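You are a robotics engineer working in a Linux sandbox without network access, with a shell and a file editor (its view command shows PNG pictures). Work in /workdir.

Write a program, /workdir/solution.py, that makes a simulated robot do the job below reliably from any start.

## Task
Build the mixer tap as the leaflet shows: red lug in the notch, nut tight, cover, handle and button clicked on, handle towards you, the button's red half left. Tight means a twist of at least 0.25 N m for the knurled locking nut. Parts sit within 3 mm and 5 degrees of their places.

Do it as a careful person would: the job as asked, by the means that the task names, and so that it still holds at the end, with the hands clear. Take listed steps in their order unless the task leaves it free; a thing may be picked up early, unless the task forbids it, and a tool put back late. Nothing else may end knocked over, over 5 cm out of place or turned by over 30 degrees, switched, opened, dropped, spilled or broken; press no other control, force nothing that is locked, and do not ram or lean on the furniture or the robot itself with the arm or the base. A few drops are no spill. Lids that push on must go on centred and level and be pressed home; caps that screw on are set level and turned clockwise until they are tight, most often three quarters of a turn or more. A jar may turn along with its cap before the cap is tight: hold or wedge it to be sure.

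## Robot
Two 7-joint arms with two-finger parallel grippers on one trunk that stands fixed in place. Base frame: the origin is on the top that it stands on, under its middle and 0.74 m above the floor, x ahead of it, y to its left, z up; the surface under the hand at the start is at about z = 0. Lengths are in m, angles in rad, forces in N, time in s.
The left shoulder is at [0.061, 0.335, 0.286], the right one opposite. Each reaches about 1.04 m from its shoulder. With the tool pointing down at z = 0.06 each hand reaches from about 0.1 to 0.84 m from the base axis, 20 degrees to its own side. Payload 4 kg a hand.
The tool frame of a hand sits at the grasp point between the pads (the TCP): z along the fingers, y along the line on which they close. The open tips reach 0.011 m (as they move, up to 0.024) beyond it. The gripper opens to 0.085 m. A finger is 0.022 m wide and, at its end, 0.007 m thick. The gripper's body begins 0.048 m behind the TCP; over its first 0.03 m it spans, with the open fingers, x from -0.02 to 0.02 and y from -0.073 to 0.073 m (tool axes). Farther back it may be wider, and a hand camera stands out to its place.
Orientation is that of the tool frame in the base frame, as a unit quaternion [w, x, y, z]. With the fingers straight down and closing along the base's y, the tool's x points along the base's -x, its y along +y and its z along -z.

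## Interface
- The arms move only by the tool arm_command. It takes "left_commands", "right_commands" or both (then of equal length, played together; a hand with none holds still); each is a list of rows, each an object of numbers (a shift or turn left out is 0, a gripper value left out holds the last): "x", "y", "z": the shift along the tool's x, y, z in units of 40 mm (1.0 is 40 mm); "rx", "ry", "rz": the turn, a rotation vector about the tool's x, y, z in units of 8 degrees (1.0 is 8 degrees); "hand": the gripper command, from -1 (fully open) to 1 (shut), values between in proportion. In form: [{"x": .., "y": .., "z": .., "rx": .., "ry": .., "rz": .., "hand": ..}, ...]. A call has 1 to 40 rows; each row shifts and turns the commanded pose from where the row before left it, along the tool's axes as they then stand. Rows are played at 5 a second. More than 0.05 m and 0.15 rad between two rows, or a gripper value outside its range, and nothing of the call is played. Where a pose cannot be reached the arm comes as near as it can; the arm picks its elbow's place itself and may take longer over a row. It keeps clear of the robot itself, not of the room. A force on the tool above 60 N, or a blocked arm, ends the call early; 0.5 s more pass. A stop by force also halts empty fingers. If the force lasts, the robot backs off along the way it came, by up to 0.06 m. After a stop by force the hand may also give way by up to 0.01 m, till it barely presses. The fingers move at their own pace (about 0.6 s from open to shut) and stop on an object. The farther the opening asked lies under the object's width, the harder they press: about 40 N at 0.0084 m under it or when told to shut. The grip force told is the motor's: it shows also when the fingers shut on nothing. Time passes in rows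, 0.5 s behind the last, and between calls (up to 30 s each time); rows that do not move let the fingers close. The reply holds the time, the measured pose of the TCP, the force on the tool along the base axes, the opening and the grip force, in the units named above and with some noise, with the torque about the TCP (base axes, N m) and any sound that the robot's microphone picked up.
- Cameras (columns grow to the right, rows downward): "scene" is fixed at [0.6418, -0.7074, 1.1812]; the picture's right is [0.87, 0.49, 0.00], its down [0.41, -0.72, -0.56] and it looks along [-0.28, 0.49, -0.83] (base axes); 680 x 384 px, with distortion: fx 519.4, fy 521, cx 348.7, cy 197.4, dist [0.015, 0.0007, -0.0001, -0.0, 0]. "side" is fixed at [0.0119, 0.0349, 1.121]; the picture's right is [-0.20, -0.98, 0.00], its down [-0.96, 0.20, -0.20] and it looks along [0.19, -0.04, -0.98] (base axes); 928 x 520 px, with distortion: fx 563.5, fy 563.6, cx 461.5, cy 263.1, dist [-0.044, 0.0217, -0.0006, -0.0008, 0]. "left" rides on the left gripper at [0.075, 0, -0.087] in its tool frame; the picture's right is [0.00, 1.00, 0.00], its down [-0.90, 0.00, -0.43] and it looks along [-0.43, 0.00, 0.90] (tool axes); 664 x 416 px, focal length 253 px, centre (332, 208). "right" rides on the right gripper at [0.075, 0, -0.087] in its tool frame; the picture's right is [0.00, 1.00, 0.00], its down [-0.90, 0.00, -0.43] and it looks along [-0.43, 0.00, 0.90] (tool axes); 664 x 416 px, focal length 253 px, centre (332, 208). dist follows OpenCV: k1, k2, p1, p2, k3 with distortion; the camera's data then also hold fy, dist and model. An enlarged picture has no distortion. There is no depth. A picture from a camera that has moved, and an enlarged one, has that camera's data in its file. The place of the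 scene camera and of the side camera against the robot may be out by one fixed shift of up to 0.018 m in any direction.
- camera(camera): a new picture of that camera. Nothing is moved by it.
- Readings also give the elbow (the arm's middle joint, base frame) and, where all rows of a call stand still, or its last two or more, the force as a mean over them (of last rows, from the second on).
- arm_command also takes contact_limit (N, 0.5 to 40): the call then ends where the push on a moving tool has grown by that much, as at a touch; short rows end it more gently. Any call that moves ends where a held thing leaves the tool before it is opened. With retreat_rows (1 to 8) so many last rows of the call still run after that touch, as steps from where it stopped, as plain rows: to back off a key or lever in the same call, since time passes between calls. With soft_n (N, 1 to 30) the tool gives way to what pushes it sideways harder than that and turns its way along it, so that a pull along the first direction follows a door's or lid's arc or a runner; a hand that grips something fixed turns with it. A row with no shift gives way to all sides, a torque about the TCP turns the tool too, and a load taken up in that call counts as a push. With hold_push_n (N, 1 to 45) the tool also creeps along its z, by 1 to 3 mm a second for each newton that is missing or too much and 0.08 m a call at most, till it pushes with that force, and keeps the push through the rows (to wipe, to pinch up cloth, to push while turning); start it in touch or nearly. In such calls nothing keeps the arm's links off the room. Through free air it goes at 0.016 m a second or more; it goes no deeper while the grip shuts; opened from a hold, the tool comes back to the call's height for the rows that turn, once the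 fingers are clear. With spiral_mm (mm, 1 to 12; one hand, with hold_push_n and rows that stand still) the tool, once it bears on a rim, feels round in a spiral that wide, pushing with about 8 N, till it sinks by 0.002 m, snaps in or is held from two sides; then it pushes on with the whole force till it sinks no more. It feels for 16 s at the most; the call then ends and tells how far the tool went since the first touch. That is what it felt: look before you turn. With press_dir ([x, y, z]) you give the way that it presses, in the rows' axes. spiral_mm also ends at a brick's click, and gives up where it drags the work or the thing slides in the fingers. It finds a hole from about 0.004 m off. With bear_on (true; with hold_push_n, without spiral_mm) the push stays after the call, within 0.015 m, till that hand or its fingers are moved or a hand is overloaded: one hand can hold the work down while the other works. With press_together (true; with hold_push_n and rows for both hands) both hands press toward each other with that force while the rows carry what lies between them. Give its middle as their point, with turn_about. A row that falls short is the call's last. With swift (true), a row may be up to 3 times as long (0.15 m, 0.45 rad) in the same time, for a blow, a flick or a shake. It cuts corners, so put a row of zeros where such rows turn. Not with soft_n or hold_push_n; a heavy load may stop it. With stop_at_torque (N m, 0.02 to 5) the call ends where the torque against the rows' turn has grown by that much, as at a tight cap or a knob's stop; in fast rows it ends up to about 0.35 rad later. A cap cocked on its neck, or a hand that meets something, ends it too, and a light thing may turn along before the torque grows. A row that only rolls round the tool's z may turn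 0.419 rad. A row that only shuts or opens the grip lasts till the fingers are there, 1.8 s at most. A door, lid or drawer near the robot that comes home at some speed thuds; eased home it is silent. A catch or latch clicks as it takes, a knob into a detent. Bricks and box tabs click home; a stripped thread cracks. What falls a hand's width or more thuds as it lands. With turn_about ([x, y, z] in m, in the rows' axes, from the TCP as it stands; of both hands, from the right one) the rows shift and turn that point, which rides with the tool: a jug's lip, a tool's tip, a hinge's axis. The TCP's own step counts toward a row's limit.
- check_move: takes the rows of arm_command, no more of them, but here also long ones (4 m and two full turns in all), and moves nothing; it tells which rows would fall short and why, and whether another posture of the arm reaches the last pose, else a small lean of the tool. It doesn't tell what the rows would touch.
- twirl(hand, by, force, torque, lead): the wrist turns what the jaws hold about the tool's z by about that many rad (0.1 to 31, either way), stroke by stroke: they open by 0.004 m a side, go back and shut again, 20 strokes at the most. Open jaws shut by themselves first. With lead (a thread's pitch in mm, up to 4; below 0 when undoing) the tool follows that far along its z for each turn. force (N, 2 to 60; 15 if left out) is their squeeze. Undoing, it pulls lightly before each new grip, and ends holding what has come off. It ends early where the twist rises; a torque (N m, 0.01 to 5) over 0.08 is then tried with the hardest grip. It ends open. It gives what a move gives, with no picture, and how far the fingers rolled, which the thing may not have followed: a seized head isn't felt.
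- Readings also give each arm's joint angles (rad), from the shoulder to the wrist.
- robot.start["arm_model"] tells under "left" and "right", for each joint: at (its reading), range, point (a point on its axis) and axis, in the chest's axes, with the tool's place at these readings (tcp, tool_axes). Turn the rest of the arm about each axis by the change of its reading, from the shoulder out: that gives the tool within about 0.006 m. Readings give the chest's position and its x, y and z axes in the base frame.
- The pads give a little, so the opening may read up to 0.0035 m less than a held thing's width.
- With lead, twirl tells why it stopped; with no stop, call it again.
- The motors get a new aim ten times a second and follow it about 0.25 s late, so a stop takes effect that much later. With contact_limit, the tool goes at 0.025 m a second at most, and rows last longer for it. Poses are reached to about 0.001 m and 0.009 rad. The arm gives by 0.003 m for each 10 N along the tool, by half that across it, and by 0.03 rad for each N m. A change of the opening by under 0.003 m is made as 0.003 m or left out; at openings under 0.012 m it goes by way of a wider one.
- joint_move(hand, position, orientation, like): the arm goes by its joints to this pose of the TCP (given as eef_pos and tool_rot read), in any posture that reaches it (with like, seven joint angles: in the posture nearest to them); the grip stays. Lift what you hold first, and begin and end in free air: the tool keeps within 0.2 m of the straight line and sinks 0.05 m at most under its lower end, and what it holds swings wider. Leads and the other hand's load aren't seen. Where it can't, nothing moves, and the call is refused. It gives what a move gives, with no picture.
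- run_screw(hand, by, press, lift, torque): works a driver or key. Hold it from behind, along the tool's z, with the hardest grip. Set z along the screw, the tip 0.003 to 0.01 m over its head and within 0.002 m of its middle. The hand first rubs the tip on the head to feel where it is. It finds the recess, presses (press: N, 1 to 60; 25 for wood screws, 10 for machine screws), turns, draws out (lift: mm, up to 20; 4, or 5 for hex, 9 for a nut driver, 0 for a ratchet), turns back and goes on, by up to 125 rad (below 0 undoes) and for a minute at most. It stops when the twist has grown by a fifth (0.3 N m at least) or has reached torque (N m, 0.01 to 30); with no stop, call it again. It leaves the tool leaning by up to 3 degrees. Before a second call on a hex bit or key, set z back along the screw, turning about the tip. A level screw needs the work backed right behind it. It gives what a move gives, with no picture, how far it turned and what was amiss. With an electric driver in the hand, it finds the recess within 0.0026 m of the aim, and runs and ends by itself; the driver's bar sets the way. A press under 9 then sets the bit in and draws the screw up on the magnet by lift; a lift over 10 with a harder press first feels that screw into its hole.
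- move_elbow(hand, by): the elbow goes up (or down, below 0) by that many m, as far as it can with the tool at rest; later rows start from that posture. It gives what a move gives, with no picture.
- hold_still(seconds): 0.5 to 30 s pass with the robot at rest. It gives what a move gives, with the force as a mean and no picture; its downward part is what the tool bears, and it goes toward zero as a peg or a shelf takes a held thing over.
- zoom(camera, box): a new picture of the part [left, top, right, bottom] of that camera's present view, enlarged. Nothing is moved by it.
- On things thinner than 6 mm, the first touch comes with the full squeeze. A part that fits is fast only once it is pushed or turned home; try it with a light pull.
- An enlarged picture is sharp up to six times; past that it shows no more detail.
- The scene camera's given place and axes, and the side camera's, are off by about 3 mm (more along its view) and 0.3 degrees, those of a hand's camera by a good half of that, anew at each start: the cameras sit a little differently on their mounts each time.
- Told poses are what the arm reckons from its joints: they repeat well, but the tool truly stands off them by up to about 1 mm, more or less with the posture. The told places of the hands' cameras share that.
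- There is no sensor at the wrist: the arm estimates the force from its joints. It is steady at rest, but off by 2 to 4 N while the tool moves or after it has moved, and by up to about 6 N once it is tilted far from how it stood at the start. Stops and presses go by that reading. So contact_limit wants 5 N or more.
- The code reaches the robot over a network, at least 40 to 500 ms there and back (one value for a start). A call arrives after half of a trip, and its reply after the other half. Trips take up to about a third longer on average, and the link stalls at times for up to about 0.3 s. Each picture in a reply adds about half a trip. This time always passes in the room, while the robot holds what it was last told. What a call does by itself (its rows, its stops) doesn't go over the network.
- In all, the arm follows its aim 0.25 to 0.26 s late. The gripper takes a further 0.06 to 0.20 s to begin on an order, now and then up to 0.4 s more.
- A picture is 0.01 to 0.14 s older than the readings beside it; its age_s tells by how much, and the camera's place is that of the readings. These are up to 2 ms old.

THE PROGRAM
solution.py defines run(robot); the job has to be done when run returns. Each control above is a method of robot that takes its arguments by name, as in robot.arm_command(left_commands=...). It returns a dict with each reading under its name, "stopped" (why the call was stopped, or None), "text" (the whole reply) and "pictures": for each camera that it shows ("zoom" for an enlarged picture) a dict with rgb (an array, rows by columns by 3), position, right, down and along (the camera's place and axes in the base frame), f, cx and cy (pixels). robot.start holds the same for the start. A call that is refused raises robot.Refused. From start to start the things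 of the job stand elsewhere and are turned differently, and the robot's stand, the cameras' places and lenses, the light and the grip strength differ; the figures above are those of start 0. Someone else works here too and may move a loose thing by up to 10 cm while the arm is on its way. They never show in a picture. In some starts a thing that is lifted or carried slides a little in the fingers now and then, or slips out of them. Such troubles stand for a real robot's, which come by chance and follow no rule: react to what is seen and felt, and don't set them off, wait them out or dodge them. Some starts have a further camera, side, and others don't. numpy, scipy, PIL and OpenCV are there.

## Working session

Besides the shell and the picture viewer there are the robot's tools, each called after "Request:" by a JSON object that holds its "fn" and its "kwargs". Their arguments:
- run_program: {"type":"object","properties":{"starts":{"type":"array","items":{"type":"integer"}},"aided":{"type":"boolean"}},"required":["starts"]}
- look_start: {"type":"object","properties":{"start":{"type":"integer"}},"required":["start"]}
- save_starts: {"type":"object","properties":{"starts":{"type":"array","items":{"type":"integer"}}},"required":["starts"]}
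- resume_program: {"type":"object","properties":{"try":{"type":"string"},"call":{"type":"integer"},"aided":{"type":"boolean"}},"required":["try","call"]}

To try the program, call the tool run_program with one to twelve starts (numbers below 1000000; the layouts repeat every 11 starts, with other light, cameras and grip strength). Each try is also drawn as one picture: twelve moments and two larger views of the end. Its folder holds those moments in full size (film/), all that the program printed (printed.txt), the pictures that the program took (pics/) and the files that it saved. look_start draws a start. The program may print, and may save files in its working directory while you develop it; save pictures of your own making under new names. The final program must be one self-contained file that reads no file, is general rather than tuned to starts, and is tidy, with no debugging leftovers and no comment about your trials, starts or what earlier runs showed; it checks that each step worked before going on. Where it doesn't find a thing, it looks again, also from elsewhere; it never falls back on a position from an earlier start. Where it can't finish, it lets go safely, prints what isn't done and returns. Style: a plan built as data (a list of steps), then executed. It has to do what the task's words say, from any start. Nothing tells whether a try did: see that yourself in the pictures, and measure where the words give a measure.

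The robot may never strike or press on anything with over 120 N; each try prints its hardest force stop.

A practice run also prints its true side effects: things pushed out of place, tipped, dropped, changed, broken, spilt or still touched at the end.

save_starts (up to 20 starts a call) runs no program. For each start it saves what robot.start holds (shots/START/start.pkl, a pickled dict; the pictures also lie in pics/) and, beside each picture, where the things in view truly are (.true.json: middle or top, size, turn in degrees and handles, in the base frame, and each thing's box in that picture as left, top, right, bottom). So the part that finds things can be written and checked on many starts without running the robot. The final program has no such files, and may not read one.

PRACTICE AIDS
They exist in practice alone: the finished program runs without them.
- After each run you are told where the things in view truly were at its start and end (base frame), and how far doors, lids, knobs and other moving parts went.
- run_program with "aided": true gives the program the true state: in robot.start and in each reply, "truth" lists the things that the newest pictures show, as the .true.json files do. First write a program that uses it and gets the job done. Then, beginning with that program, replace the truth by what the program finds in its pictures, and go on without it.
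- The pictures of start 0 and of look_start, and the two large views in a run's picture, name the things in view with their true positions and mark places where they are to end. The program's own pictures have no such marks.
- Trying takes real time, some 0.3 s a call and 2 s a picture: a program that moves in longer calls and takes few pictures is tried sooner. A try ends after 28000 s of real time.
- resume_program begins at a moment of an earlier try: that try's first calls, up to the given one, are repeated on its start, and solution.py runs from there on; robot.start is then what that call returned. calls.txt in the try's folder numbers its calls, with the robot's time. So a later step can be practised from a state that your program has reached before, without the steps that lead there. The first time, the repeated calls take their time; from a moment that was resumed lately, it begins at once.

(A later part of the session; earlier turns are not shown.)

```bash
cd /workdir && cat src/80_hands.py src/85_job.py
```

```text
# ---------------------------------------------------------------- taking parts and putting them down

SQUEEZE = 12 * MM
LOOK_BACK, HOVER = 70 * MM, 12 * MM
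CLEAR_OF_PARTS = 0.085
LOWEST_TCP = 0.09       # below this the palm would meet the top of the tap body


@dataclass
class Load:
    """A part in a hand; held is its pose in the tool frame."""
    arm: Arm
    part: Part
    grip: Grip
    held: np.ndarray
    unfit: bool = False     # it can't be mounted as it is held
    offers: int = 0

    @property
    def pose(self):
        return self.arm.pose @ self.held

    @property
    def tips(self):
        """The height of the fingers' lowest corner in the part's frame, in mm."""
        corners = [(x * MM, 0, tip_reach(self.grip.width * MM)) for x in (-11, 11)]
        return carried(np.linalg.inv(self.held), corners)[:, 2].min() / MM

    def tool(self, poses):
        return poses @ np.linalg.inv(self.held)


class Handler(Seeker):
    """Picks parts up, carries them and lets go of them."""

    def __init__(self, robot, seats):
        super().__init__(robot, seats)
        self.load = None

    def ways_on(self, arm, part, held, turns, start=None):
        """Routes that bring a held part onto the tap at one of the turns: from high above it to its lowest."""
        seat = part.seat
        tools = np.array([arm.tap @ turned(turn) for turn in turns]) @ np.linalg.inv(held)
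        lowest = at_least(raised(tools, seat.home * MM), LOWEST_TCP)
        hover = raised(tools, seat.meets * MM + HOVER)
        poses = np.stack([at_least(raised(hover, 0.04), CARRY_HEIGHT), hover, lowest], axis=1)
        return routes(arm, poses, hand_balls(part.kind.grip.opening), self.pillars(but=part, stack=False), self.room,
                      cargo=carried_balls(held, part.kind.limb_balls), start=start)

    def ways_to(self, tools, hand, pillars, bias):
        """Routes of either arm by a place to look from to the tool poses, and up again; failed grips cost more."""
        look = tools @ frame((0, 0, -LOOK_BACK))
        for failure in self.failures:
            near = np.linalg.norm(tools[:, :3, 3] - failure[:3, 3], axis=1) < 0.02
            bias = bias + 3 * near * (np.abs(tools[:, :3, 1] @ failure[:3, 1]) > 0.9)
        for arm in self.arms:
            poses = np.stack([arm.overhead(look, CARRY_HEIGHT), look, tools, arm.overhead(tools, CARRY_HEIGHT)], axis=1)
            yield from routes(arm, poses, hand, pillars, self.room, bias)[:24]

    def grasps(self, part):
        """Routes to the part, rated by how well the arm can then also bring it to its seat."""
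        grip = part.kind.grip
        grips, leans = grip.poses()
        turns = [part.seat.turn * DEG] if part.kind.marks else YAWS[::4]
        hand, pillars = hand_balls(grip.opening), self.pillars(but=part)
        for route in self.ways_to(part.pose @ grips, hand, pillars, 3 * np.abs(leans)):
            held = np.linalg.inv(grips[route.choice])
            for onward in self.ways_on(route.arm, part, held, turns, route.joints[-1])[:1]:
                yield replace(route, cost=route.cost + onward.cost, choice=grip)

    def rescues(self, part):
        """Routes to a part that lies askew, rated by how near to upright the hand can then set it down."""
        solid, pillars = SOLIDS[part.name], np.vstack([self.pillars(but=part), part.pillars()[1:]])
        for waist in solid.waists:
            (grips, off_centre), hand = waist.poses(), hand_balls(waist.opening)
            spheres = carried_balls(part.pose @ grips, np.vstack([hand, hand_balls(waist.width * MM)]))
            clear = (spheres[..., 2] - TABLE_MARGIN * spheres[..., 3]).min(-1) > (-1.2 if waist.felt else 2) * MM
            clear &= (part.pose @ grips)[:, 2, 2] < -0.2
            if clear.any():
                tools, landings = part.pose @ grips[clear], solid.landings(grips[clear], hand)
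                leans = tilt(-tools) ** 2 + tilt(-landings @ grips[clear]) ** 2
                bias = 12 * tilt(landings) + leans + 0.1 * off_centre[clear]
                yield from (replace(route, choice=waist) for route in self.ways_to(tools, hand, pillars, bias))

    def approach(self, part):
        """Goes to above the part; where no usual grip gets at it, it counts as askew."""
        if part.pose is None:
            self.find_again(part)
        if not part.askew:
            with suppress(Setback):
                return self.take(self.grasps(part))
        with suppress(Setback):
            part.askew = True
            return self.take(self.rescues(part))
        part.lose(part.pose[:3, 3])
        raise Setback(f"no hand gets at the {part.name}")

    def fetch(self, part):
        """Takes the part so that it can be mounted; one that lies askew is first set upright."""
        for _ in range(6):
            route = self.approach(part)
            load = Load(route.arm, part, route.choice, np.linalg.solve(route.poses[2], part.pose), unfit=part.askew)
            load.arm.set_opening(load.grip.opening)
            load.arm.move(route.poses[1])
            if part.askew:
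                load.arm.settle(route.poses[2] @ frame((0, 0, -0.045)))
                self.grasp(load)
                self.set_down()
            elif self.look_closely(load.arm, part):
                back = min(0.045, (part.kind.height - load.grip.tips + 4) * MM)
                load.arm.settle(load.tool(part.pose) @ frame((0, 0, -back)))
                if self.still_there(load.arm, part):
                    return self.grasp(load)
            elif part.pose is None:
                self.failures.append(route.poses[2])
        raise Setback(f"the {part.name} isn't where it was seen")

    def grasp(self, load):
        """Goes the last bit by feel, shuts the fingers on the part and lifts it."""
        arm, part, grip = load.arm, load.part, load.grip
        goal = load.tool(part.pose)
        self.failures.append(goal)
        if grip.felt and part.askew:
            arm.line(raised(goal, 3 * MM), step=4 * MM, contact_limit=6)
        arm.line(raised(goal, -4 * MM * grip.felt), step=(2 if grip.felt else 4) * MM, contact_limit=6)
        short = (arm.pose[2, 3] - goal[2, 3]) / MM
        if short > 2.5 + part.askew:
            arm.line(arm.aim @ frame((0, 0, -0.04)))
            part.lose(part.pose[:3, 3])
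            raise Setback(f"the fingers met something on their way to the {part.name}")
        if short < -2:
            arm.line(raised(goal, -0.5 * MM))
        arm.set_opening(grip.width * MM - SQUEEZE)
        load.held = np.linalg.solve(arm.pose, part.pose)
        self.load, part.pose = load, None
        arm.loaded, arm.cargo = True, carried_balls(load.held, part.kind.limb_balls)
        self.feel_hold()
        arm.line(raised(arm.aim, 0.035), step=8 * MM)
        self.feel_hold()
        self.failures.pop()

    def low_way(self, goal, lift, extra_turn):
        """Tool poses that take the load straight to above the goal, just clear of loose parts and of the tap."""
        start, shares = self.load.pose, np.linspace(0, 1, 16)
        turn = Rotation.from_matrix(goal[:3, :3] @ start[:3, :3].T).as_rotvec()
        places = np.linspace(start[:3, 3], goal[:3, 3], len(shares))
        from_tap = np.linalg.norm(places[:, :2] - self.tap[:2, 3], axis=1)
        over_tap = max(self.stack_height(), self.load.part.seat.meets * MM) + HOVER + 5 * MM
        places[:, 2] = lift + np.interp(from_tap, (0.07, 0.2), (over_tap, CLEAR_OF_PARTS))
        turns = spin(2, extra_turn * shares) @ Rotation.from_rotvec(np.outer(shares, turn)).as_matrix()
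        return self.load.tool(np.array([frame(*each) for each in zip(places, turns @ start[:3, :3])]))

    def carry(self, choices):
        """Takes the load to above the second pose of one of the routes; if it can, low enough not to fall far."""
        load, arm, kind = self.load, self.load.arm, self.load.part.seat.kind
        ways = list(product(choices[:8], (0, 0.04, 0.09), (0, -2 * np.pi, 2 * np.pi)))
        if ways:
            paths = np.array([self.low_way(route.poses[1] @ load.held, lift, turn) for route, lift, turn in ways])
            rims = np.vstack([circle(kind.radius - 6, height, 10) for height in (6, kind.height - 6)]) * MM
            moving = np.vstack([hand_balls(arm.opening), arm.cargo, carried_balls(load.held, balls(rims, 6 * MM))])
            bias = np.array([route.cost - choices[0].cost + 8 * lift + 0.05 * abs(turn) for route, lift, turn in ways])
            for path in routes(arm, paths, moving, self.pillars(), self.room, bias)[:5]:
                route = ways[path.choice][0]
                if path.cost < 4 and np.abs(path.joints[0] - arm.joints).max() < 2:
                    self.make_way(arm, np.vstack([path.joints[::3], route.joints[1:]]))
                    if "fall short" not in arm.check([*path.poses, *route.poses[1:]]):
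                        arm.follow(path.poses)
                        return route
        return self.take(choices)

    def feel_hold(self):
        """Checks by the opening that the part is between the fingers, and as it was taken."""
        load, width = self.load, self.load.grip.width * MM
        if load.arm.opening < max(width - SQUEEZE, 0) + 1.5 * MM:
            raise Dropped(f"the {load.part.name} isn't in the fingers")
        if not load.unfit and not -4.5 * MM < load.arm.opening - width < 3 * MM:
            load.unfit = True
            raise Setback(f"the {load.part.name} has turned in the fingers")

    def look_at_load(self):
        """Renews the part's pose in the hand; returns by how much it had shifted."""
        self.feel_hold()
        load, kind = self.load, self.load.part.seat.kind
        view = load.arm.zoom(carried(load.pose, kind.top)[0], (kind.radius + (24 if kind.limb else 12)) * MM)
        pose, quality = gripped(view, kind, load.pose, load.arm.pose)
        shift = apart(pose, load.pose)[0]
        if quality < 0.35:
            raise Setback(f"the {kind.name} isn't clear to see in the fingers")
        load.held = np.linalg.solve(load.arm.pose, pose)
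        return shift

    def let_go(self, mounted):
        load, self.load = self.load, None
        load.arm.loaded, load.arm.cargo = False, NO_BALLS
        load.part.pose, load.part.mounted = load.part.seat.on(load.arm.tap) if mounted else load.pose, mounted
        load.arm.set_opening(load.grip.opening)

    def set_down(self, reserved=NO_BALLS):
        """Sets the load on bare table, away from the reserved balls: upright, or as near to that as the hand can."""
        load, kind = self.load, self.load.part.seat.kind
        arm, pillars, hand = load.arm, np.vstack([self.pillars(), pillars_of(reserved)]), hand_balls(load.grip.opening)
        landing = SOLIDS[kind.name].landings(np.linalg.inv(load.held)[None], hand)[0]
        dx, dy, turn = grid(*[np.arange(-0.3, 0.31, 0.03)] * 2, YAWS[::3])
        spots = np.column_stack([load.pose[0, 3] + dx, load.pose[1, 3] + dy, np.zeros(len(dx))])
        space = np.minimum(self.room.gaps(balls(spots, 0)), np.min([beside(spots, each) for each in pillars], axis=0))
        chosen = np.flatnonzero(space > kind.radius * MM + 0.035)
        stands = np.reshape([frame(spots[index], spin(2, turn[index])) for index in chosen], (-1, 4, 4))
        tools = load.tool(stands @ landing)
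        bias = (4 * np.hypot(dx, dy)[chosen] + 25 * np.maximum(0.1 - space[chosen], 0)
                + 0.3 * np.abs(tools[:, :3, 1] - arm.aim[:3, 1]).sum(-1))
        route = self.carry(routes(arm, np.stack([arm.overhead(tools, CARRY_HEIGHT), tools], axis=1),
                                  hand, pillars, self.room, bias, arm.cargo))
        arm.move(raised(route.poses[1], 0.025), step=0.025)
        arm.line(raised(route.poses[1], -3 * MM), step=2 * MM, contact_limit=6)
        self.let_go(mounted=False)
        load.part.kind, load.part.pose = kind, route.poses[1] @ load.held
        if load.unfit:
            load.part.lose(load.part.pose[:3, 3])
        arm.line(arm.aim @ frame((0, 0, -0.05)), step=0.01)

    def recover(self, setback, part):
        """After a setback: notes where a dropped part left the hand, and starts afresh with one that doesn't go on."""
        load = self.load
        if load and isinstance(setback, Dropped):
            over_tap = np.linalg.norm((load.pose - self.tap)[:2, 3]) < 0.015
            self.let_go(mounted=over_tap)
            if not over_tap:
                load.part.lose(load.pose[:3, 3])
        elif load and (load.unfit or load.offers > 1):
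            self.set_down()
        elif isinstance(setback, Misplaced) and not (part.clicked or part.covered):
            part.misfits += 1
            if part.misfits % 2 == 0:
                part.mounted, part.askew = False, True


# ---------------------------------------------------------------- building the tap

TIGHT, THREAD_PITCH, THREAD_START = 0.45, 1.5, 114
CLICK_FORCE = 38


class Job(Handler):
    """The steps of the plan; each may be called again after a setback."""

    def offer(self, part):
        """Brings the part to just above where it meets the tap; returns its place there at height zero."""
        if self.load is None:
            self.fetch(part)
        load, seat = self.load, part.seat
        load.offers += 1
        turns = [seat.turn * DEG] if seat.kind.marks else YAWS
        route = self.carry(self.ways_on(load.arm, part, load.held, turns))
        self.feel_hold()
        place = load.arm.tap @ turned(turns[route.choice])
        load.arm.move(raised(route.poses[1], 5 * MM), step=0.025)
        for _ in range(3):
            shift = self.look_at_load()
            load.arm.settle(load.tool(raised(place, (seat.meets + 5) * MM)))
            if shift < 2 * MM:
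                break
        return place

    def lower(self, place, height, force, step=2 * MM):
        """Lowers the load to the height (mm) or till it meets this force; returns the height that it came to."""
        load = self.load
        load.arm.line(load.tool(raised(place, height * MM)), step=step, contact_limit=force)
        return (load.pose[2, 3] - place[2, 3]) / MM

    def enter(self, place, height, slack):
        """Lowers the load to within slack of the height (mm); where it bears on a rim, feels for the way in."""
        load = self.load
        if self.lower(place, height - 2, 7) > height + slack:
            load.arm.feel_round(7)
            reached = load.pose[2, 3] - place[2, 3]
            if reached / MM > height + slack:
                raise Setback(f"the {load.part.name} doesn't go on")
            load.held = np.linalg.solve(load.arm.pose, raised(place, reached))

    def confirm(self, part, height=2.5, turn=3.5):
        """Checks that the part is within this height (mm) and turn (degrees) of its seat; looks twice if need be."""
        for from_elsewhere in False, True:
            excess, twisted = self.inspect(part, from_elsewhere)
            if excess < height and abs(twisted) < turn:
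                return
        raise Misplaced(f"the {part.name} sits {excess:.0f} mm high and {twisted:.0f} degrees round")

    def press(self, part, force):
        """Presses the part down with the finger tips, one of them on its high side if it hangs aslant."""
        seat = part.seat
        face = seat.kind.height * MM
        highest = part.pose[2, 3] + face + seat.kind.radius * MM * tilt(part.pose)
        across_slope = np.abs(spin(2, YAWS)[:, :, 0] @ part.pose[:3, 2])
        arm = self.stand_over(highest + 5 * MM, seat.press * MM, 6 * across_slope)
        deepest = seat.home * MM + face + tip_reach(seat.press * MM) - 19 * MM
        arm.line(raised(arm.aim, max(deepest, LOWEST_TCP) - arm.aim[2, 3]), step=MM, contact_limit=force)

    def turn_home(self, part):
        """Looks at a mounted part and turns it to its heading; returns by how much it stands above its seat."""
        excess, twisted = self.inspect(part)
        if abs(twisted) > 2:
            grips = part.seat.kind.steering or (part.seat.kind.grip,)
            ways = np.array([(grip.ahead, 0, grip.tips + 1, turn) for grip in grips for turn in grip.turns])
            grip, facing = grips[0], heading(part.pose)
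            arm = self.stand_over(part.pose[2, 3], grip.opening, 0.01 * ways[:, 0], facing + ways[:, 3] * DEG,
                                  carried(turned(facing), ways[:, :3] * MM))
            arm.set_opening(grip.width * MM - 2 * MM)
            arm.line(arm.tap @ turned(-twisted * DEG) @ np.linalg.solve(arm.tap, arm.aim), step=8 * MM)
            arm.set_opening(grip.opening)
            self.confirm(part, height=np.inf)
        return excess

    def unhook(self, part):
        """Rubs the high side of a ring outwards and down past the body's rim, with the shut fingers."""
        crest = max(carried(part.pose, circle(part.kind.radius, part.kind.height) * MM), key=itemgetter(2))
        aside = (crest - self.worker.tap[:3, 3]) * [1, 1, 0]
        yaws = np.arctan2(aside[1], aside[0]) + np.array([90, -90]) * DEG
        arm = self.stand_over(crest[2] + 2 * MM, 0, yaws=yaws, aside=aside)
        beside_rim = unit(aside) * (BODY.radius + 8) * MM + UP * BODY.height * MM
        arm.line(frame(beside_rim - aside - UP * (crest[2] + 2 * MM)) @ arm.aim, step=MM, contact_limit=8)

    def tamp(self, part):
        """Presses down a ring that hangs on the tube. Below the fingers' reach, the next ring takes it along."""
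        allowed = max(3, LOWEST_TCP / MM - 14 - part.seat.home - part.kind.height)
        excess = self.turn_home(part)
        for _ in range(3):
            if part.pose[2, 3] + BODY.radius * MM * np.tan(tilt(part.pose)) > (BODY.height - 1.5) * MM:
                self.unhook(part)
                excess = self.turn_home(part)
        if excess > allowed:
            self.press(part, 15)
            self.confirm(part, allowed)

    def drop_on(self, part):
        """For the ring that is held by its wall, where a finger can't pass the rim. Let go, it slides down."""
        if not part.mounted:
            self.lower(self.offer(part), part.seat.meets, 6, MM)
            self.let_go(mounted=True)
        self.tamp(part)

    def slide_on(self, part):
        """Leads a ring down the body as far as the hand can go with it."""
        if not part.mounted:
            place, load, seat = self.offer(part), self.load, part.seat
            deepest = max(seat.home + (1.5 - load.tips if load.tips < -1 else -2),
                          (LOWEST_TCP - load.tool(place)[2, 3]) / MM)
            self.enter(place, np.clip(deepest + 2, seat.meets - 7, seat.meets - 3.5), 2)
            if deepest < seat.meets - 12:
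                self.lower(place, deepest, 12, 4 * MM)
            self.let_go(mounted=True)
        self.tamp(part)

    def clear_below(self, spout):
        """Puts aside the parts that would be out of reach under the mounted spout."""
        limb = carried_balls(spout.seat.on(self.tap), spout.kind.limb_balls)
        if self.load:
            self.set_down(limb)
        self.find_parts()
        for part in self.loose():
            if part is not spout and np.linalg.norm(limb[:, :2] - part.pose[:2, 3], axis=1).min() < 0.065:
                self.fetch(part)
                self.set_down(limb)

    def key_in(self, part):
        """For the cartridge: where its lug lands on the rim, it is tried a little to either side."""
        if not part.mounted:
            place, seat = self.offer(part), part.seat
            self.enter(place, seat.meets - 10, 3)
            for turn in (0, 4, -4, 8, -8):
                way_in = place @ turned(turn * DEG)
                self.load.arm.move(self.load.tool(raised(way_in, (seat.home + 12) * MM)), step=4 * MM)
                if self.lower(way_in, seat.home - 3, 8) < seat.home + 3.5:
                    break
            else:
                raise Setback("the lug doesn't find the notch")
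            self.let_go(mounted=True)
        self.confirm(part, turn=20)

    def screw_on(self, part):
        """Sets the nut level on the thread and turns it till it takes the torque."""
        if not part.mounted:
            self.enter(self.offer(part), THREAD_START - 2, 5)
            self.let_go(mounted=True)
        excess, _ = self.inspect(part)
        arm = self.stand_over((part.seat.home + excess + NUT.grip.tips) * MM, NUT.grip.opening)
        stopped = arm.twirl(45, THREAD_PITCH, TIGHT)
        self.confirm(part, height=1.8)
        if "torque asked" not in (stopped or ""):
            raise Setback(f"the nut isn't tight: {stopped or 'it keeps turning'}")

    def click_on(self, part):
        """Sets the part on, turns it to its heading and presses it till it is heard and seen to be home."""
        seat, clicks = part.seat, sum(arm.clicks for arm in self.arms)
        if not part.mounted:
            self.enter(self.offer(part), seat.home, 4.5)
            self.let_go(mounted=True)
        self.turn_home(part)
        self.press(part, CLICK_FORCE)
        part.clicked |= sum(arm.clicks for arm in self.arms) > clicks
        self.confirm(part)
        if not part.clicked:
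            raise Setback(f"the {part.name} didn't click")

    def straighten(self, spout):
        """The spout swivels: the nut may take it along, and a touch may turn it."""
        spout.covered = True
        self.turn_home(spout)

    def withdraw(self):
        if self.load:
            self.set_down()
        for arm in self.arms:
            self.rise(arm)
```

```bash
cd /workdir && cat src/90_plan.py src/40_arm.py
```

```text
# ---------------------------------------------------------------- the plan

@dataclass(frozen=True)
class Step:
    goal: str
    action: object
    seat: Seat = None


SPOUT_SEAT = Seat(SPOUT, 118, 51.5)
PLAN = [
    Step("tap body found", Job.survey),
    Step("tap body measured", Job.measure_body),
    Step("all parts found", Job.find_parts),
    Step("gasket on the body", Job.drop_on, Seat(GASKET, 118, 30)),
    Step("plinth ring on the gasket", Job.slide_on, Seat(PLINTH, 118, 34)),
    Step("lower slide ring on", Job.slide_on, Seat(SLIDE, 118, 47)),
    Step("room made for the spout", Job.clear_below, SPOUT_SEAT),
    Step("spout on", Job.slide_on, SPOUT_SEAT),
    Step("upper slide ring on", Job.slide_on, Seat(SLIDE, 118, 101.5)),
    Step("cartridge in, its red lug in the notch", Job.key_in, Seat(CARTRIDGE, 118, 80)),
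    Step("nut tight", Job.screw_on, Seat(NUT, 140, 108)),
    Step("spout towards the robot", Job.straighten, SPOUT_SEAT),
    Step("dome cover clicked on", Job.click_on, Seat(DOME, 135, 108, press=34)),
    Step("handle clicked on, towards the robot", Job.click_on, Seat(HANDLE, 152, 135.5, press=0)),
    Step("button clicked on, red half left", Job.click_on, Seat(BUTTON, 165, 157.3, -90, press=0)),
    Step("spout still towards the robot", Job.straighten, SPOUT_SEAT),
    Step("hands clear", Job.withdraw),
]
ATTEMPTS = 10


def achieve(job, step):
    """Tries the step till its checks pass; tells whether they did."""
    setback, part = None, job.parts.get(step.seat)
    for _ in range(ATTEMPTS):
        try:
            if setback:
                job.recover(setback, part)
            step.action(job, *[part] * bool(part))
            return True
        except (Setback, job.robot.Refused) as trouble:
            setback = trouble
            print(f"{step.goal}: {trouble}")
            if isinstance(trouble, Missing):
                break
    return False


def run(robot):
    """Works through the plan; where a step fails for good, puts down what is held and tells what is left."""
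    job = Job(robot, [step.seat for step in PLAN if step.seat])
    for index, step in enumerate(PLAN):
        if not achieve(job, step):
            left = PLAN[index:-1] if achieve(job, PLAN[-1]) else PLAN[index:]
            print("Not done: " + "; ".join(step.goal for step in left))
            return
    print("The tap is built.")
# ---------------------------------------------------------------- arms

CAMERA = frame((0.075, 0, -0.087), np.column_stack([(0, 1, 0), (-0.903, 0, -0.4297), (-0.4297, 0, 0.903)]))
CAMERA_F, CAMERA_SIZE = 252.7, np.array([664, 416])
FULL_OPENING = 0.085
NO_BALLS = np.zeros((0, 4))
SWIVELS = np.array([0.0, 0.45, -0.45, 0.9, -0.9])


def tip_reach(opening):
    """How far the finger tips stand beyond the TCP; they swing forward as they close."""
    return np.sqrt(0.0575 ** 2 - (opening / 2 - 0.0055) ** 2) - 0.033


def balls(places, radius):
    places = np.asarray(places, float)
    return np.concatenate([places, np.broadcast_to(radius, places.shape[:-1])[..., None]], axis=-1)


def carried_balls(pose, local):
    return balls(carried(pose, local[:, :3]), local[:, 3])


def hand_balls(opening):
    """Balls (x, y, z, radius) in the tool frame that cover the fingers, the camera and the wrist."""
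    tip, pad = tip_reach(opening) / MM, opening / 2 / MM
    finger = [(x, pad + 3.5, tip - back, 4) for x in (-7, 0, 7) for back in (4, 13)]
    finger += [(0, pad + 10, tip - 29, 11), (0, pad + 14, tip - 47, 15), (0, 43 + pad / 4, -63, 20), (0, 18, -66, 20)]
    rest = [(0, 0, -100, 40), (0, 0, -140, 46), (0, 0, -195, 46), (0, 0, -250, 48), (0, 0, -310, 55),
            (75, 0, -87, 27), (58, 22, -150, 28), (58, -22, -150, 28)]
    return np.vstack([finger, np.multiply(finger, (1, -1, 1, 1)), rest]) * MM


class Arm:
    """One arm: its kinematics, its moves and its camera."""

    def __init__(self, robot, name, readings):
        self.robot, self.name, self.readings = robot, name, readings
        self.aim, self.mount, self.tap = self.pose, np.zeros(6), None
        self.loaded, self.cargo, self.clicks = False, NO_BALLS, 0
        self.gain = colour_gain(robot.start["pictures"][name]["rgb"], np.ones(3))
        model = robot.start["arm_model"][name]
        points, axes = np.array(model["point"] + [model["tcp"]]), unit(np.array(model["axis"]))
        for joint, angle in enumerate(model["at"]):
            undo = Rotation.from_rotvec(-angle * axes[joint])
            points[joint + 1:] = undo.apply(points[joint + 1:] - points[joint]) + points[joint]
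            axes[joint + 1:] = axes[joint + 1:] @ undo.as_matrix().T
        self.signs, self.range = np.round(axes.sum(1)), np.array(model["range"])
        self.shoulder = np.append(points[0, :2], points[1, 2]) + readings["chest position"]
        self.lengths = np.diff(points[[1, 3, 5, 7], 2])

    def reading(self, name):
        return np.array(self.readings[f"{self.name}_{name}"], float)

    @property
    def pose(self):
        return frame(self.reading("eef_pos"), Rotation.from_quat(np.roll(self.reading("tool_rot"), -1)).as_matrix())

    @property
    def opening(self):
        return float(self.reading("gripper_width"))

    @property
    def joints(self):
        return self.reading("joint angles")

    def chain(self, joints):
        """Elbow, wrist and tool pose for joint angles."""
        angles, rotation, place, places = joints * self.signs, np.eye(3), self.shoulder, []
        for link, length in enumerate(self.lengths):
            rotation = rotation @ spin(2, angles[..., 2 * link]) @ spin(1, angles[..., 2 * link + 1])
            place = place + length * rotation[..., 2]
            places.append(place)
        tool = np.zeros(place.shape[:-1] + (4, 4))
        tool[..., :3, :3], tool[..., :3, 3], tool[..., 3, 3] = rotation @ spin(2, angles[..., 6] + np.pi), place, 1
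        return places[0], places[1], tool

    def link_balls(self, joints):
        """Balls (x, y, z, radius) along the upper arm and the forearm."""
        elbow, wrist, _ = self.chain(joints)
        places = [self.shoulder + (elbow - self.shoulder) * share for share in (0.4, 0.6, 0.8, 1)]
        places += [elbow + (wrist - elbow) * share for share in (0.25, 0.5, 0.75)]
        return balls(np.stack(places, axis=-2), 0.06)

    def all_balls(self, joints):
        hand = carried_balls(self.chain(joints)[2], np.vstack([hand_balls(self.opening), self.cargo]))
        return np.concatenate([self.link_balls(joints), hand], axis=-2)

    def solve(self, poses, swivel):
        """Joint angles for poses at a swivel of the upper arm, and how far they stay from the joints' ends."""
        upper, fore, hand = self.lengths
        x, y, z = np.moveaxis(poses[..., :3, 3] - hand * poses[..., :3, 2] - self.shoulder, -1, 0)
        bend = np.arccos(np.clip((x * x + y * y + z * z - upper ** 2 - fore ** 2) / (2 * upper * fore), -1, 1))
        out, along = fore * np.sin(bend), upper + fore * np.cos(bend)
        square = x * x + y * y - (out * np.sin(swivel)) ** 2
        ahead = np.sqrt(np.maximum(square, 0))
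        pan = wrapped(np.arctan2(y, x) - np.arctan2(out * np.sin(swivel), ahead))
        lift = np.arctan2(ahead, z) - np.arctan2(out * np.cos(swivel), along)
        forearm = spin(2, pan) @ spin(1, lift) @ spin(2, swivel) @ spin(1, bend)
        rest = np.swapaxes(forearm, -1, -2) @ poses[..., :3, :3] @ spin(2, np.pi)
        side = np.where(rest[..., 0, 2] < 0, -1, 1)
        joints = self.signs * np.stack(np.broadcast_arrays(
            pan, lift, swivel, bend, np.arctan2(side * rest[..., 1, 2], side * rest[..., 0, 2]),
            side * np.arccos(np.clip(rest[..., 2, 2], -1, 1)),
            np.arctan2(side * rest[..., 2, 1], -side * rest[..., 2, 0])), axis=-1)
        slack = np.minimum(joints - self.range[:, 0], self.range[:, 1] - joints).min(-1)
        return joints, np.where(square > 0, np.minimum(slack, bend - 0.25), -1)

    def overhead(self, poses, height):
        """The poses raised to the height, and moved aside where they would be at a shoulder or out of reach."""
        lifted = at_least(poses, height)
        for side in (1, -1):
            outward = lifted[..., :2, 3] - self.shoulder[:2] * (1, side)
            lifted[..., :2, 3] += unit(outward) * np.maximum(0.17 - np.linalg.norm(outward, axis=-1, keepdims=True), 0)
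        wrist = lifted[..., :3, 3] - self.lengths[2] * lifted[..., :3, 2] - self.shoulder
        reach = np.sqrt(np.maximum((self.lengths[:2].sum() - 0.02) ** 2 - wrist[..., 2:] ** 2, 0))
        beyond = np.linalg.norm(wrist[..., :2], axis=-1, keepdims=True) - reach
        lifted[..., :2, 3] -= unit(wrist[..., :2]) * np.clip(beyond, 0, 0.1)
        return lifted

    def call(self, control, **arguments):
        reply = getattr(self.robot, control)(**arguments)
        self.readings.update(reply)
        self.clicks += any(word in str(reply.get("heard")) for word in ("snap", "click"))
        if self.loaded and "left the tool" in (reply["stopped"] or ""):
            self.aim = self.pose
            raise Dropped("the part slipped out of the fingers")
        return reply

    @staticmethod
    def rows(start, goal, step, angle_step=0.14):
        """Rows of arm_command that lead from the start straight to the goal."""
        distance, angle = apart(start, goal)
        count = max(1, int(np.ceil(max(distance / step, angle / angle_step))))
        turn = Rotation.from_matrix(start[:3, :3].T @ goal[:3, :3]).as_rotvec() / count
        shift = start[:3, :3].T @ (goal[:3, 3] - start[:3, 3]) / count
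        return [dict(zip(("x", "y", "z", "rx", "ry", "rz"),
                         np.append(Rotation.from_rotvec(-row * turn).apply(shift) / 0.04, turn / (8 * DEG)).tolist()))
                for row in range(count)]

    def play(self, rows, **options):
        return self.call("arm_command", **{f"{self.name}_commands": rows}, **options)

    def line(self, goal, step=0.035, **options):
        """Moves straight to the goal; returns why the move stopped early, or None."""
        step = max(step, apart(self.aim, goal)[0] / 39.5)
        stopped = self.play(self.rows(self.aim, goal, step), **options)["stopped"]
        distance, angle = apart(self.pose, goal)
        short = not options and (distance > 4 * MM or angle > 2 * DEG)
        self.aim = self.pose if stopped or short else goal
        return stopped or ("the arm fell short" if short else None)

    def move(self, goal, **options):
        stopped = self.line(goal, **options)
        if stopped:
            raise Setback(stopped)

    def follow(self, poses):
        """Passes through the poses without a halt."""
        rows = [row for start, goal in zip([self.aim, *poses], poses) for row in self.rows(start, goal, 0.03)]
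        for first in range(0, len(rows), 40):
            stopped = self.play(rows[first:first + 40])["stopped"]
            if stopped:
                self.aim = self.pose
                raise Setback(stopped)
        self.aim = poses[-1]

    def check(self, poses):
        """The robot's verdict on the straight ways from pose to pose."""
        rows = [row for start, goal in zip([self.aim, *poses], poses) for row in self.rows(start, goal, 4, 7)]
        return self.robot.check_move(**{f"{self.name}_commands": rows})["text"]

    def settle(self, goal):
        """Goes to the goal and takes out the error that the readings show."""
        self.move(goal, step=0.02)
        for _ in range(2):
            distance, angle = apart(self.pose, goal)
            if distance < 0.8 * MM and angle < 0.6 * DEG:
                break
            self.line(halfway(self.aim, goal @ np.linalg.inv(self.pose) @ self.aim))

    def swing(self, goal, joints):
        """Goes to the goal by the joints; tells whether the robot took the order."""
        quaternion = np.roll(Rotation.from_matrix(goal[:3, :3]).as_quat(), 1)
        try:
            stopped = self.call("joint_move", hand=self.name, position=goal[:3, 3].tolist(),
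                                orientation=quaternion.tolist(), like=np.asarray(joints).tolist())["stopped"]
        except self.robot.Refused:
            return False
        self.aim = self.pose if stopped else goal
        return True

    def feel_round(self, force):
        """Presses down in a small spiral, till what the hand holds sinks in."""
        self.play([{"z": 0.0}] * 2, hold_push_n=force, spiral_mm=4, press_dir=(-self.aim[2, :3]).tolist())
        self.aim = self.pose

    def twirl(self, angle, pitch, torque):
        """Screws on what is between the fingers; returns why that ended, or None if it keeps turning."""
        stopped = None
        while angle > 0 and not stopped:
            stopped = self.call("twirl", hand=self.name, by=15, lead=pitch, torque=torque)["stopped"]
            self.aim, angle = self.pose, angle - 15
        return stopped

    def set_opening(self, opening):
        self.play([{"hand": float(np.clip(1 - 2 * opening / FULL_OPENING, -1, 1))}])

    def picture(self):
        picture = self.robot.camera(camera=self.name)["pictures"][self.name]
        self.gain = colour_gain(picture["rgb"], self.gain)
        return View.of(picture, self.mount, self.gain)

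    def enlarged(self, middle, half):
        middle = np.clip(middle, half, CAMERA_SIZE - half)
        box = np.round(np.append(middle - half, middle + half)).astype(int).tolist()
        return View.of(self.robot.zoom(camera=self.name, box=box)["pictures"]["zoom"], self.mount, self.gain)

    def tiles(self):
        """Enlarged pictures that together cover the view above the fingers' joints."""
        return [self.enlarged(CAMERA_SIZE * middle, CAMERA_SIZE * 0.175)
                for middle in product((0.175, 0.5, 0.825), (0.175, 0.5))]

    def zoom(self, point, radius):
        """An enlarged picture of the ball of this radius around the point."""
        local = np.linalg.solve(self.pose @ CAMERA, np.append(point, 1))[:3]
        middle = CAMERA_SIZE / 2 + CAMERA_F * local[:2] / local[2]
        half = CAMERA_SIZE / 2 * np.clip(CAMERA_F * radius * np.linalg.norm(local) / local[2] ** 2 / 208, 1 / 6, 1)
        return self.enlarged(middle, half)
```

```bash
cd /workdir && ls runs/079_start301 | head -100 | tr '\n' ' '; echo; cat dev/hooks.py; cat dev/hook1.py; ls dev
```

```text
calls.txt f001_sighted_tap.jpg f001_sighted_tap.pkl f002_sighted_tap.jpg f002_sighted_tap.pkl f003_sighted_tap.jpg f003_sighted_tap.pkl f004_sighted_tap.jpg f004_sighted_tap.pkl f005_sighted_tap.jpg f005_sighted_tap.pkl f006_sighted_tap.jpg f006_sighted_tap.pkl f007_sighted_tap.jpg f007_sighted_tap.pkl f008_sighted_tap.jpg f008_sighted_tap.pkl f009_sighted_tap.jpg f009_sighted_tap.pkl f010_sighted_tap.jpg f010_sighted_tap.pkl f011_lying_gasket.jpg f011_lying_gasket.pkl f012_lying_gasket.jpg f012_lying_gasket.pkl f013_still_gasket.jpg f014_gripped_gasket.jpg f014_gripped_gasket.pkl f015_seated_gasket.jpg f015_seated_gasket.pkl f016_lying_plinth.jpg f016_lying_plinth.pkl f017_still_plinth.jpg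 f018_gripped_plinth.jpg f018_gripped_plinth.pkl f019_seated_plinth.jpg f019_seated_plinth.pkl f020_lying_slide.jpg f020_lying_slide.pkl f021_lying_slide.jpg f021_lying_slide.pkl f022_still_slide.jpg f023_tumbled_slide.jpg f023_tumbled_slide.pkl f024_lying_slide.jpg f024_lying_slide.pkl f025_lying_slide.jpg f025_lying_slide.pkl f026_lying_slide.jpg f026_lying_slide.pkl f027_lying_slide.jpg f027_lying_slide.pkl f028_lying_slide.jpg f028_lying_slide.pkl f029_lying_slide.jpg f029_lying_slide.pkl f030_tumbled_slide.jpg f030_tumbled_slide.pkl f031_lying_slide.jpg f031_lying_slide.pkl f032_lying_slide.jpg f032_lying_slide.pkl f033_lying_slide.jpg f033_lying_slide.pkl f034_lying_slide.jpg f034_lying_slide.pkl f035_lying_slide.jpg f035_lying_slide.pkl f036_lying_slide.jpg f036_lying_slide.pkl f037_lying_slide.jpg f037_lying_slide.pkl f038_lying_slide.jpg f038_lying_slide.pkl f039_still_slide.jpg f040_gripped_slide.jpg f040_gripped_slide.pkl f041_seated_slide.jpg f041_seated_slide.pkl f042_lying_spout.jpg f042_lying_spout.pkl f043_lying_spout.jpg f043_lying_spout.pkl f044_still_spout.jpg f045_tumbled_spout.jpg f045_tumbled_spout.pkl f046_tumbled_spout.jpg f046_tumbled_spout.pkl f047_lying_spout.jpg f047_lying_spout.pkl f048_lying_spout.jpg f048_lying_spout.pkl f049_lying_spout.jpg f049_lying_spout.pkl f050_lying_spout.jpg f050_lying_spout.pkl f051_lying_spout.jpg f051_lying_spout.pkl f052_lying_spout.jpg f052_lying_spout.pkl 

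# ---- development hooks
import functools, os
_N=[0];_JOB=[None];_TRUTH={};_CALLS=[0]
import builtins
def _log(*a):
    with open('log.txt','a') as f: builtins.print(*a,file=f)
def print(*a): _log('!!',*a);builtins.print(*a,flush=True)
def _wrapfit(name):
    f=globals()[name]
    @functools.wraps(f)
    def g(view,kind,guess,*a,**k):
        r=f(view,kind,guess,*a,**k)
        if view.size[0]>1000: return r
        P,q=(r.pose,r.score) if isinstance(r,Sighting) else r
        _N[0]+=1;nm=f"f{_N[0]:03d}_{name}_{kind.name.split()[0]}"
        im=show(view,[(kind.outline,P)]);cv2.imwrite(nm+'.jpg',im,[1,90])
        job=_JOB[0];arm=min(job.arms,key=lambda a:np.linalg.norm((a.pose@CAMERA)[:3,3]-view.eye))
        pickle.dump(dict(rgb=np.clip(view.rgb,0,255).astype(np.uint8),pose=view.pose,f=view.f,centre=view.centre,kind=KINDS.index(kind),guess=guess,args=a,fit=P,q=q,tool=arm.pose,opening=arm.opening),open(nm+'.pkl','wb'))
        _log(f"    {nm} q {q:.2f} {ps(P)} | d {np.round((P[:3,3]-guess[:3,3])*1000,1)} {apart(P,guess)[1]/DEG:.1f}deg")
        return r
    globals()[name]=g
for _n in ('lying','sighted','gripped','seated','swivelled'): _wrapfit(_n)
class _Rb:
    def __init__(s,r): s._r=r
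    def __getattr__(s,k):
        f=getattr(s._r,k)
        if not callable(f) or k=='Refused': return f
        def g(**a):
            _CALLS[0]+=1
            try: r=f(**a)
            except s._r.Refused as e:
                _log('    REFUSED',k,e);raise
            if k=='check_move' and 'short' in r['text'] and len(list(a.values())[0])>1: _log('    CHECK',r['text'][:200])
            if k in('arm_command','joint_move','twirl','hold_still'):
                n=a.get('hand') or ('left' if 'left_commands' in a else 'right')
                ex=" ".join(l for l in r["text"].split("\n") if not l.startswith(("left_","right_","time_s","chest","left joints","right joints"))).strip().replace("the force on the tool changed by as much as was asked; the commanded pose now lies on the row's line, as far along as the tool got","TOUCH")
                o={x:y for x,y in a.items() if x not in('left_commands','right_commands','hand','position','orientation','like')}
                rows=a.get(n+'_commands',[]);hand=[round(x['hand'],2) for x in rows if 'hand' in x]
                if VERBOSE or r['stopped'] or 'sound' in ex or o:
                    _log(f"   #{_CALLS[0]} t{r['time_s']:.0f} {n[0]} {k[:5]}{len(rows)} {o or ''}{hand or ''} p{np.round(np.array(r[n+'_eef_pos'])*1000,1)} F{np.round(r[n+'_force'],1)} w{r[n+'_gripper_width']*1000:.1f} {ex[:300]}")
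            return r
        return g
VERBOSE=True
def _wrapm(cls,name,post=None):
    f=getattr(cls,name)
    @functools.wraps(f)
    def g(self,*a,**k):
        r=f(self,*a,**k)
        post(self,r,*a)
        return r
    setattr(cls,name,g)
def _desc(T):
    z=T[:3,2];return f"yaw {heading(T)/DEG:.0f} lean {tilt(-T)/DEG:.0f}"
_wrapm(Mover,'take',lambda s,r,*a:_log(f"  take {r.arm.name} cost {r.cost:.2f} {_desc(r.poses[-1])} swivel {r.joints[0][2]:.2f}"))
_wrapm(Scout,'calibrate',lambda s,r,arm:_log('  calib',arm.name,np.round(arm.mount*1000,1),ps(arm.tap)))
_wrapm(Job,'lower',lambda s,r,*a:_log(f'  lower to {a[1]:.1f} -> {r:.1f}'))
_wrapm(Scout,'survey',lambda s,r,*a:_log('  search:',ps(s.tap),'\n'+'\n'.join(f"      {p.kind.name} {p.kind.rise} {ps(p.pose) if p.pose is not None else None}" for p in s.loose())))
def _still(arm,part):
    view = arm.zoom(carried(part.pose, part.kind.top)[0], (part.kind.radius + 22) * MM)
    ol=SOLIDS[part.name].outline if part.askew else part.kind.outline
    P,q=refine([view], ol, part.pose, (MM, MM, MM, 0.01, 0.01, 0.01))
    _N[0]+=1;nm=f"f{_N[0]:03d}_still_{part.name.split()[0]}";cv2.imwrite(nm+'.jpg',show(view,[(ol,P)]),[1,85])
    _log(f"    {nm} q {q:.2f} d {np.round((P[:3,3]-part.pose[:3,3])*1000,1)}");return q>0.25
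Scout.still_there=staticmethod(_still)
_achieve=achieve
_wrapm(Scout,'inspect',lambda s,r,p,*a:_log(f'  inspect {p.name} {r[0]:.1f} mm {r[1]:.1f} deg'))
_wrapm(Handler,'carry',lambda s,r,*a:_log(f'  carried, tcp z {s.load.arm.aim[2,3]:.3f} {_desc(r.poses[-1])}'))
_tumbled=tumbled
def tumbled(views,kind,spot,levels,tube,pillars):
    t0=time.time();P,q=_tumbled(views,kind,spot,levels,tube,pillars);_N[0]+=1;nm=f"f{_N[0]:03d}_tumbled_{kind.name.split()[0]}"
    cv2.imwrite(nm+'.jpg',np.hstack([show(v,[] if P is None else [(SOLIDS[kind.name].outline,P,tube)])[:,100:-100] for v in views]),[1,85])
    pickle.dump(dict(views=[(np.clip(v.rgb,0,255).astype(np.uint8),v.pose,v.f,v.centre) for v in views],args=(KINDS.index(kind),spot,levels,tube,pillars),fit=P,q=q),open(nm+'.pkl','wb'))
    _log(f"    {nm} q {q:.2f} spot {np.round(spot*1000)} "+('' if P is None else f"xyz {np.round(P[:3,3]*1000)} tilt {tilt(P)/DEG:.0f}")+f" {time.time()-t0:.0f}s");return P,q
_wrapm(Seeker,'odd_spots',lambda s,r,v,p:(_log('  odd spots',np.round(np.reshape(r,(-1,3))[:,:2]*1000).tolist()),cv2.imwrite(f'mosaic{_CALLS[0]}.jpg',show(v,[]))))
_wrapm(Seeker,'examine',lambda s,r,p,spot,eyes:_log(f'  examine {r.score:.2f}','askew' if r.askew else ''))
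_wrapm(Seeker,'supported',lambda s,r,*a:_log('  supported',r))
_set_down=Handler.set_down
def _sd(self,*a):
    l=self.load;_log(f"  set down at tilt {tilt(SOLIDS[l.part.name].landings(np.linalg.inv(l.held)[None],hand_balls(l.grip.opening))[0])/DEG:.0f} from {tilt(l.pose)/DEG:.0f}");_set_down(self,*a)
Handler.set_down=_sd
def _state(job):
    return dict(woodwork=job.woodwork,brackets=job.brackets,tap=job.tap,parts=[(KINDS.index(p.kind),p.pose,p.last_place,p.mounted,p.clicked) for p in job.parts.values()],
        arms=[(a.mount,a.tap,a.gain) for a in job.arms],worker=job.arms.index(job.worker),room=(job.room.free,job.room.known),start={k:job.robot.start[k] for k in('arm_model','pictures')})
def achieve(job,step):
    _JOB[0]=job;i=PLAN.index(step)
    if RESUME and i<RESUME[1]: return True
    if RESUME and i==RESUME[1]:
        st=_ST[0];job.tap=st['tap'];job.worker=job.arms[st['worker']]
        for p,(k,*r) in zip(job.parts.values(),st['parts']): p.kind=KINDS[k];p.pose,p.last_place,p.mounted,p.clicked=r
        for a,x in zip(job.arms,st['arms']): a.mount,a.tap,a.gain=x
        job.room.free,job.room.known=st['room'];job.note_fixtures();job.woodwork=st.get('woodwork',job.woodwork)
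    if RESUME and i==RESUME[1]: TWEAK(job)
    import gzip;pickle.dump(_state(job),gzip.open(f'state{i}.pkl','wb',1))
    _log(f"=== {i} {step.goal} (call {_CALLS[0]}, t {job.arms[0].readings['time_s']:.0f}, real {time.time()-_T0:.0f})")
    if STOP is not None and i>=STOP: return True
    return _achieve(job,step)
_run=run;_ST=[None];_T0=time.time()
RESUME=None;STOP=None;TWEAK=lambda job:None
def run(robot):
    if RESUME:
        import gzip;_ST[0]=pickle.load(gzip.open(f'/workdir/{RESUME[0]}/state{RESUME[1]}.pkl','rb'));robot.start.update(_ST[0]['start'])
    _run(_Rb(robot))
START=int(os.getcwd().rsplit('start',1)[-1]) if 'start' in os.getcwd() else 0
LAYOUT={0:'033_start33',1:'031_start23',2:'031_start24',3:'033_start36',4:'033_start37',5:'033_start38',6:'033_start39',7:'027_start7',8:'027_start8',9:'027_start9',10:'031_start21'}
def quick_survey(job):
    import gzip;st=pickle.load(gzip.open(f'/workdir/runs/{LAYOUT[START%11]}/state1.pkl','rb'));job.tap=st['tap']
    for p,(k,*r) in zip(job.parts.values(),st['parts']): p.kind=KINDS[k];p.pose,p.last_place,p.mounted,p.clicked=r
    job.room.free,job.room.known=st['room'];job.note_fixtures()
def quick(): PLAN[0]=Step('quick',quick_survey)
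STOP=4
def TWEAK(job):
    g=list(job.parts.values())[0];g.mounted=True;g.kind=GASKET;g.pose=g.seat.on(job.tap)
    job.worker=min(job.arms,key=lambda a:np.linalg.norm((a.pose-job.tap)[:2,3]))
any1.py
any2.py
any3.py
any4.py
any5.py
base0.py
blind.py
dbg.py
e2.py
e3.py
ed.py
explore1.py
fumble.py
g1.py
g2.py
g3.py
g4.py
g5.py
g6.py
geo.py
h1.py
h2.py
h3.py
h4.py
h5.py
h6.py
h7.py
h8.py
hook1.py
hooks.py
k1.py
lean45.py
lib.py
lint.py
mont.py
n1.py
n2.py
n3.py
neg1.py
o1.py
o2.py
odd.py
off.py
p1.py
prof.py
res1.py
res2.py
s1.py
sum.sh
t1.py
t10.py
t11.py
t12.py
t13.py
t14.py
t15.py
t16.py
t17.py
t18.py
t2.py
t3.py
t4.py
t5.py
t6.py
t7.py
t8.py
t9.py
truth.py
twist.py
w1.py
w2.py
w3.py
w4.py
x1.py
x2.py
x3.py
x4.py
x5.py
xlib.py
y1.py
y2.py
y3.py
z1.py
z2.py
```

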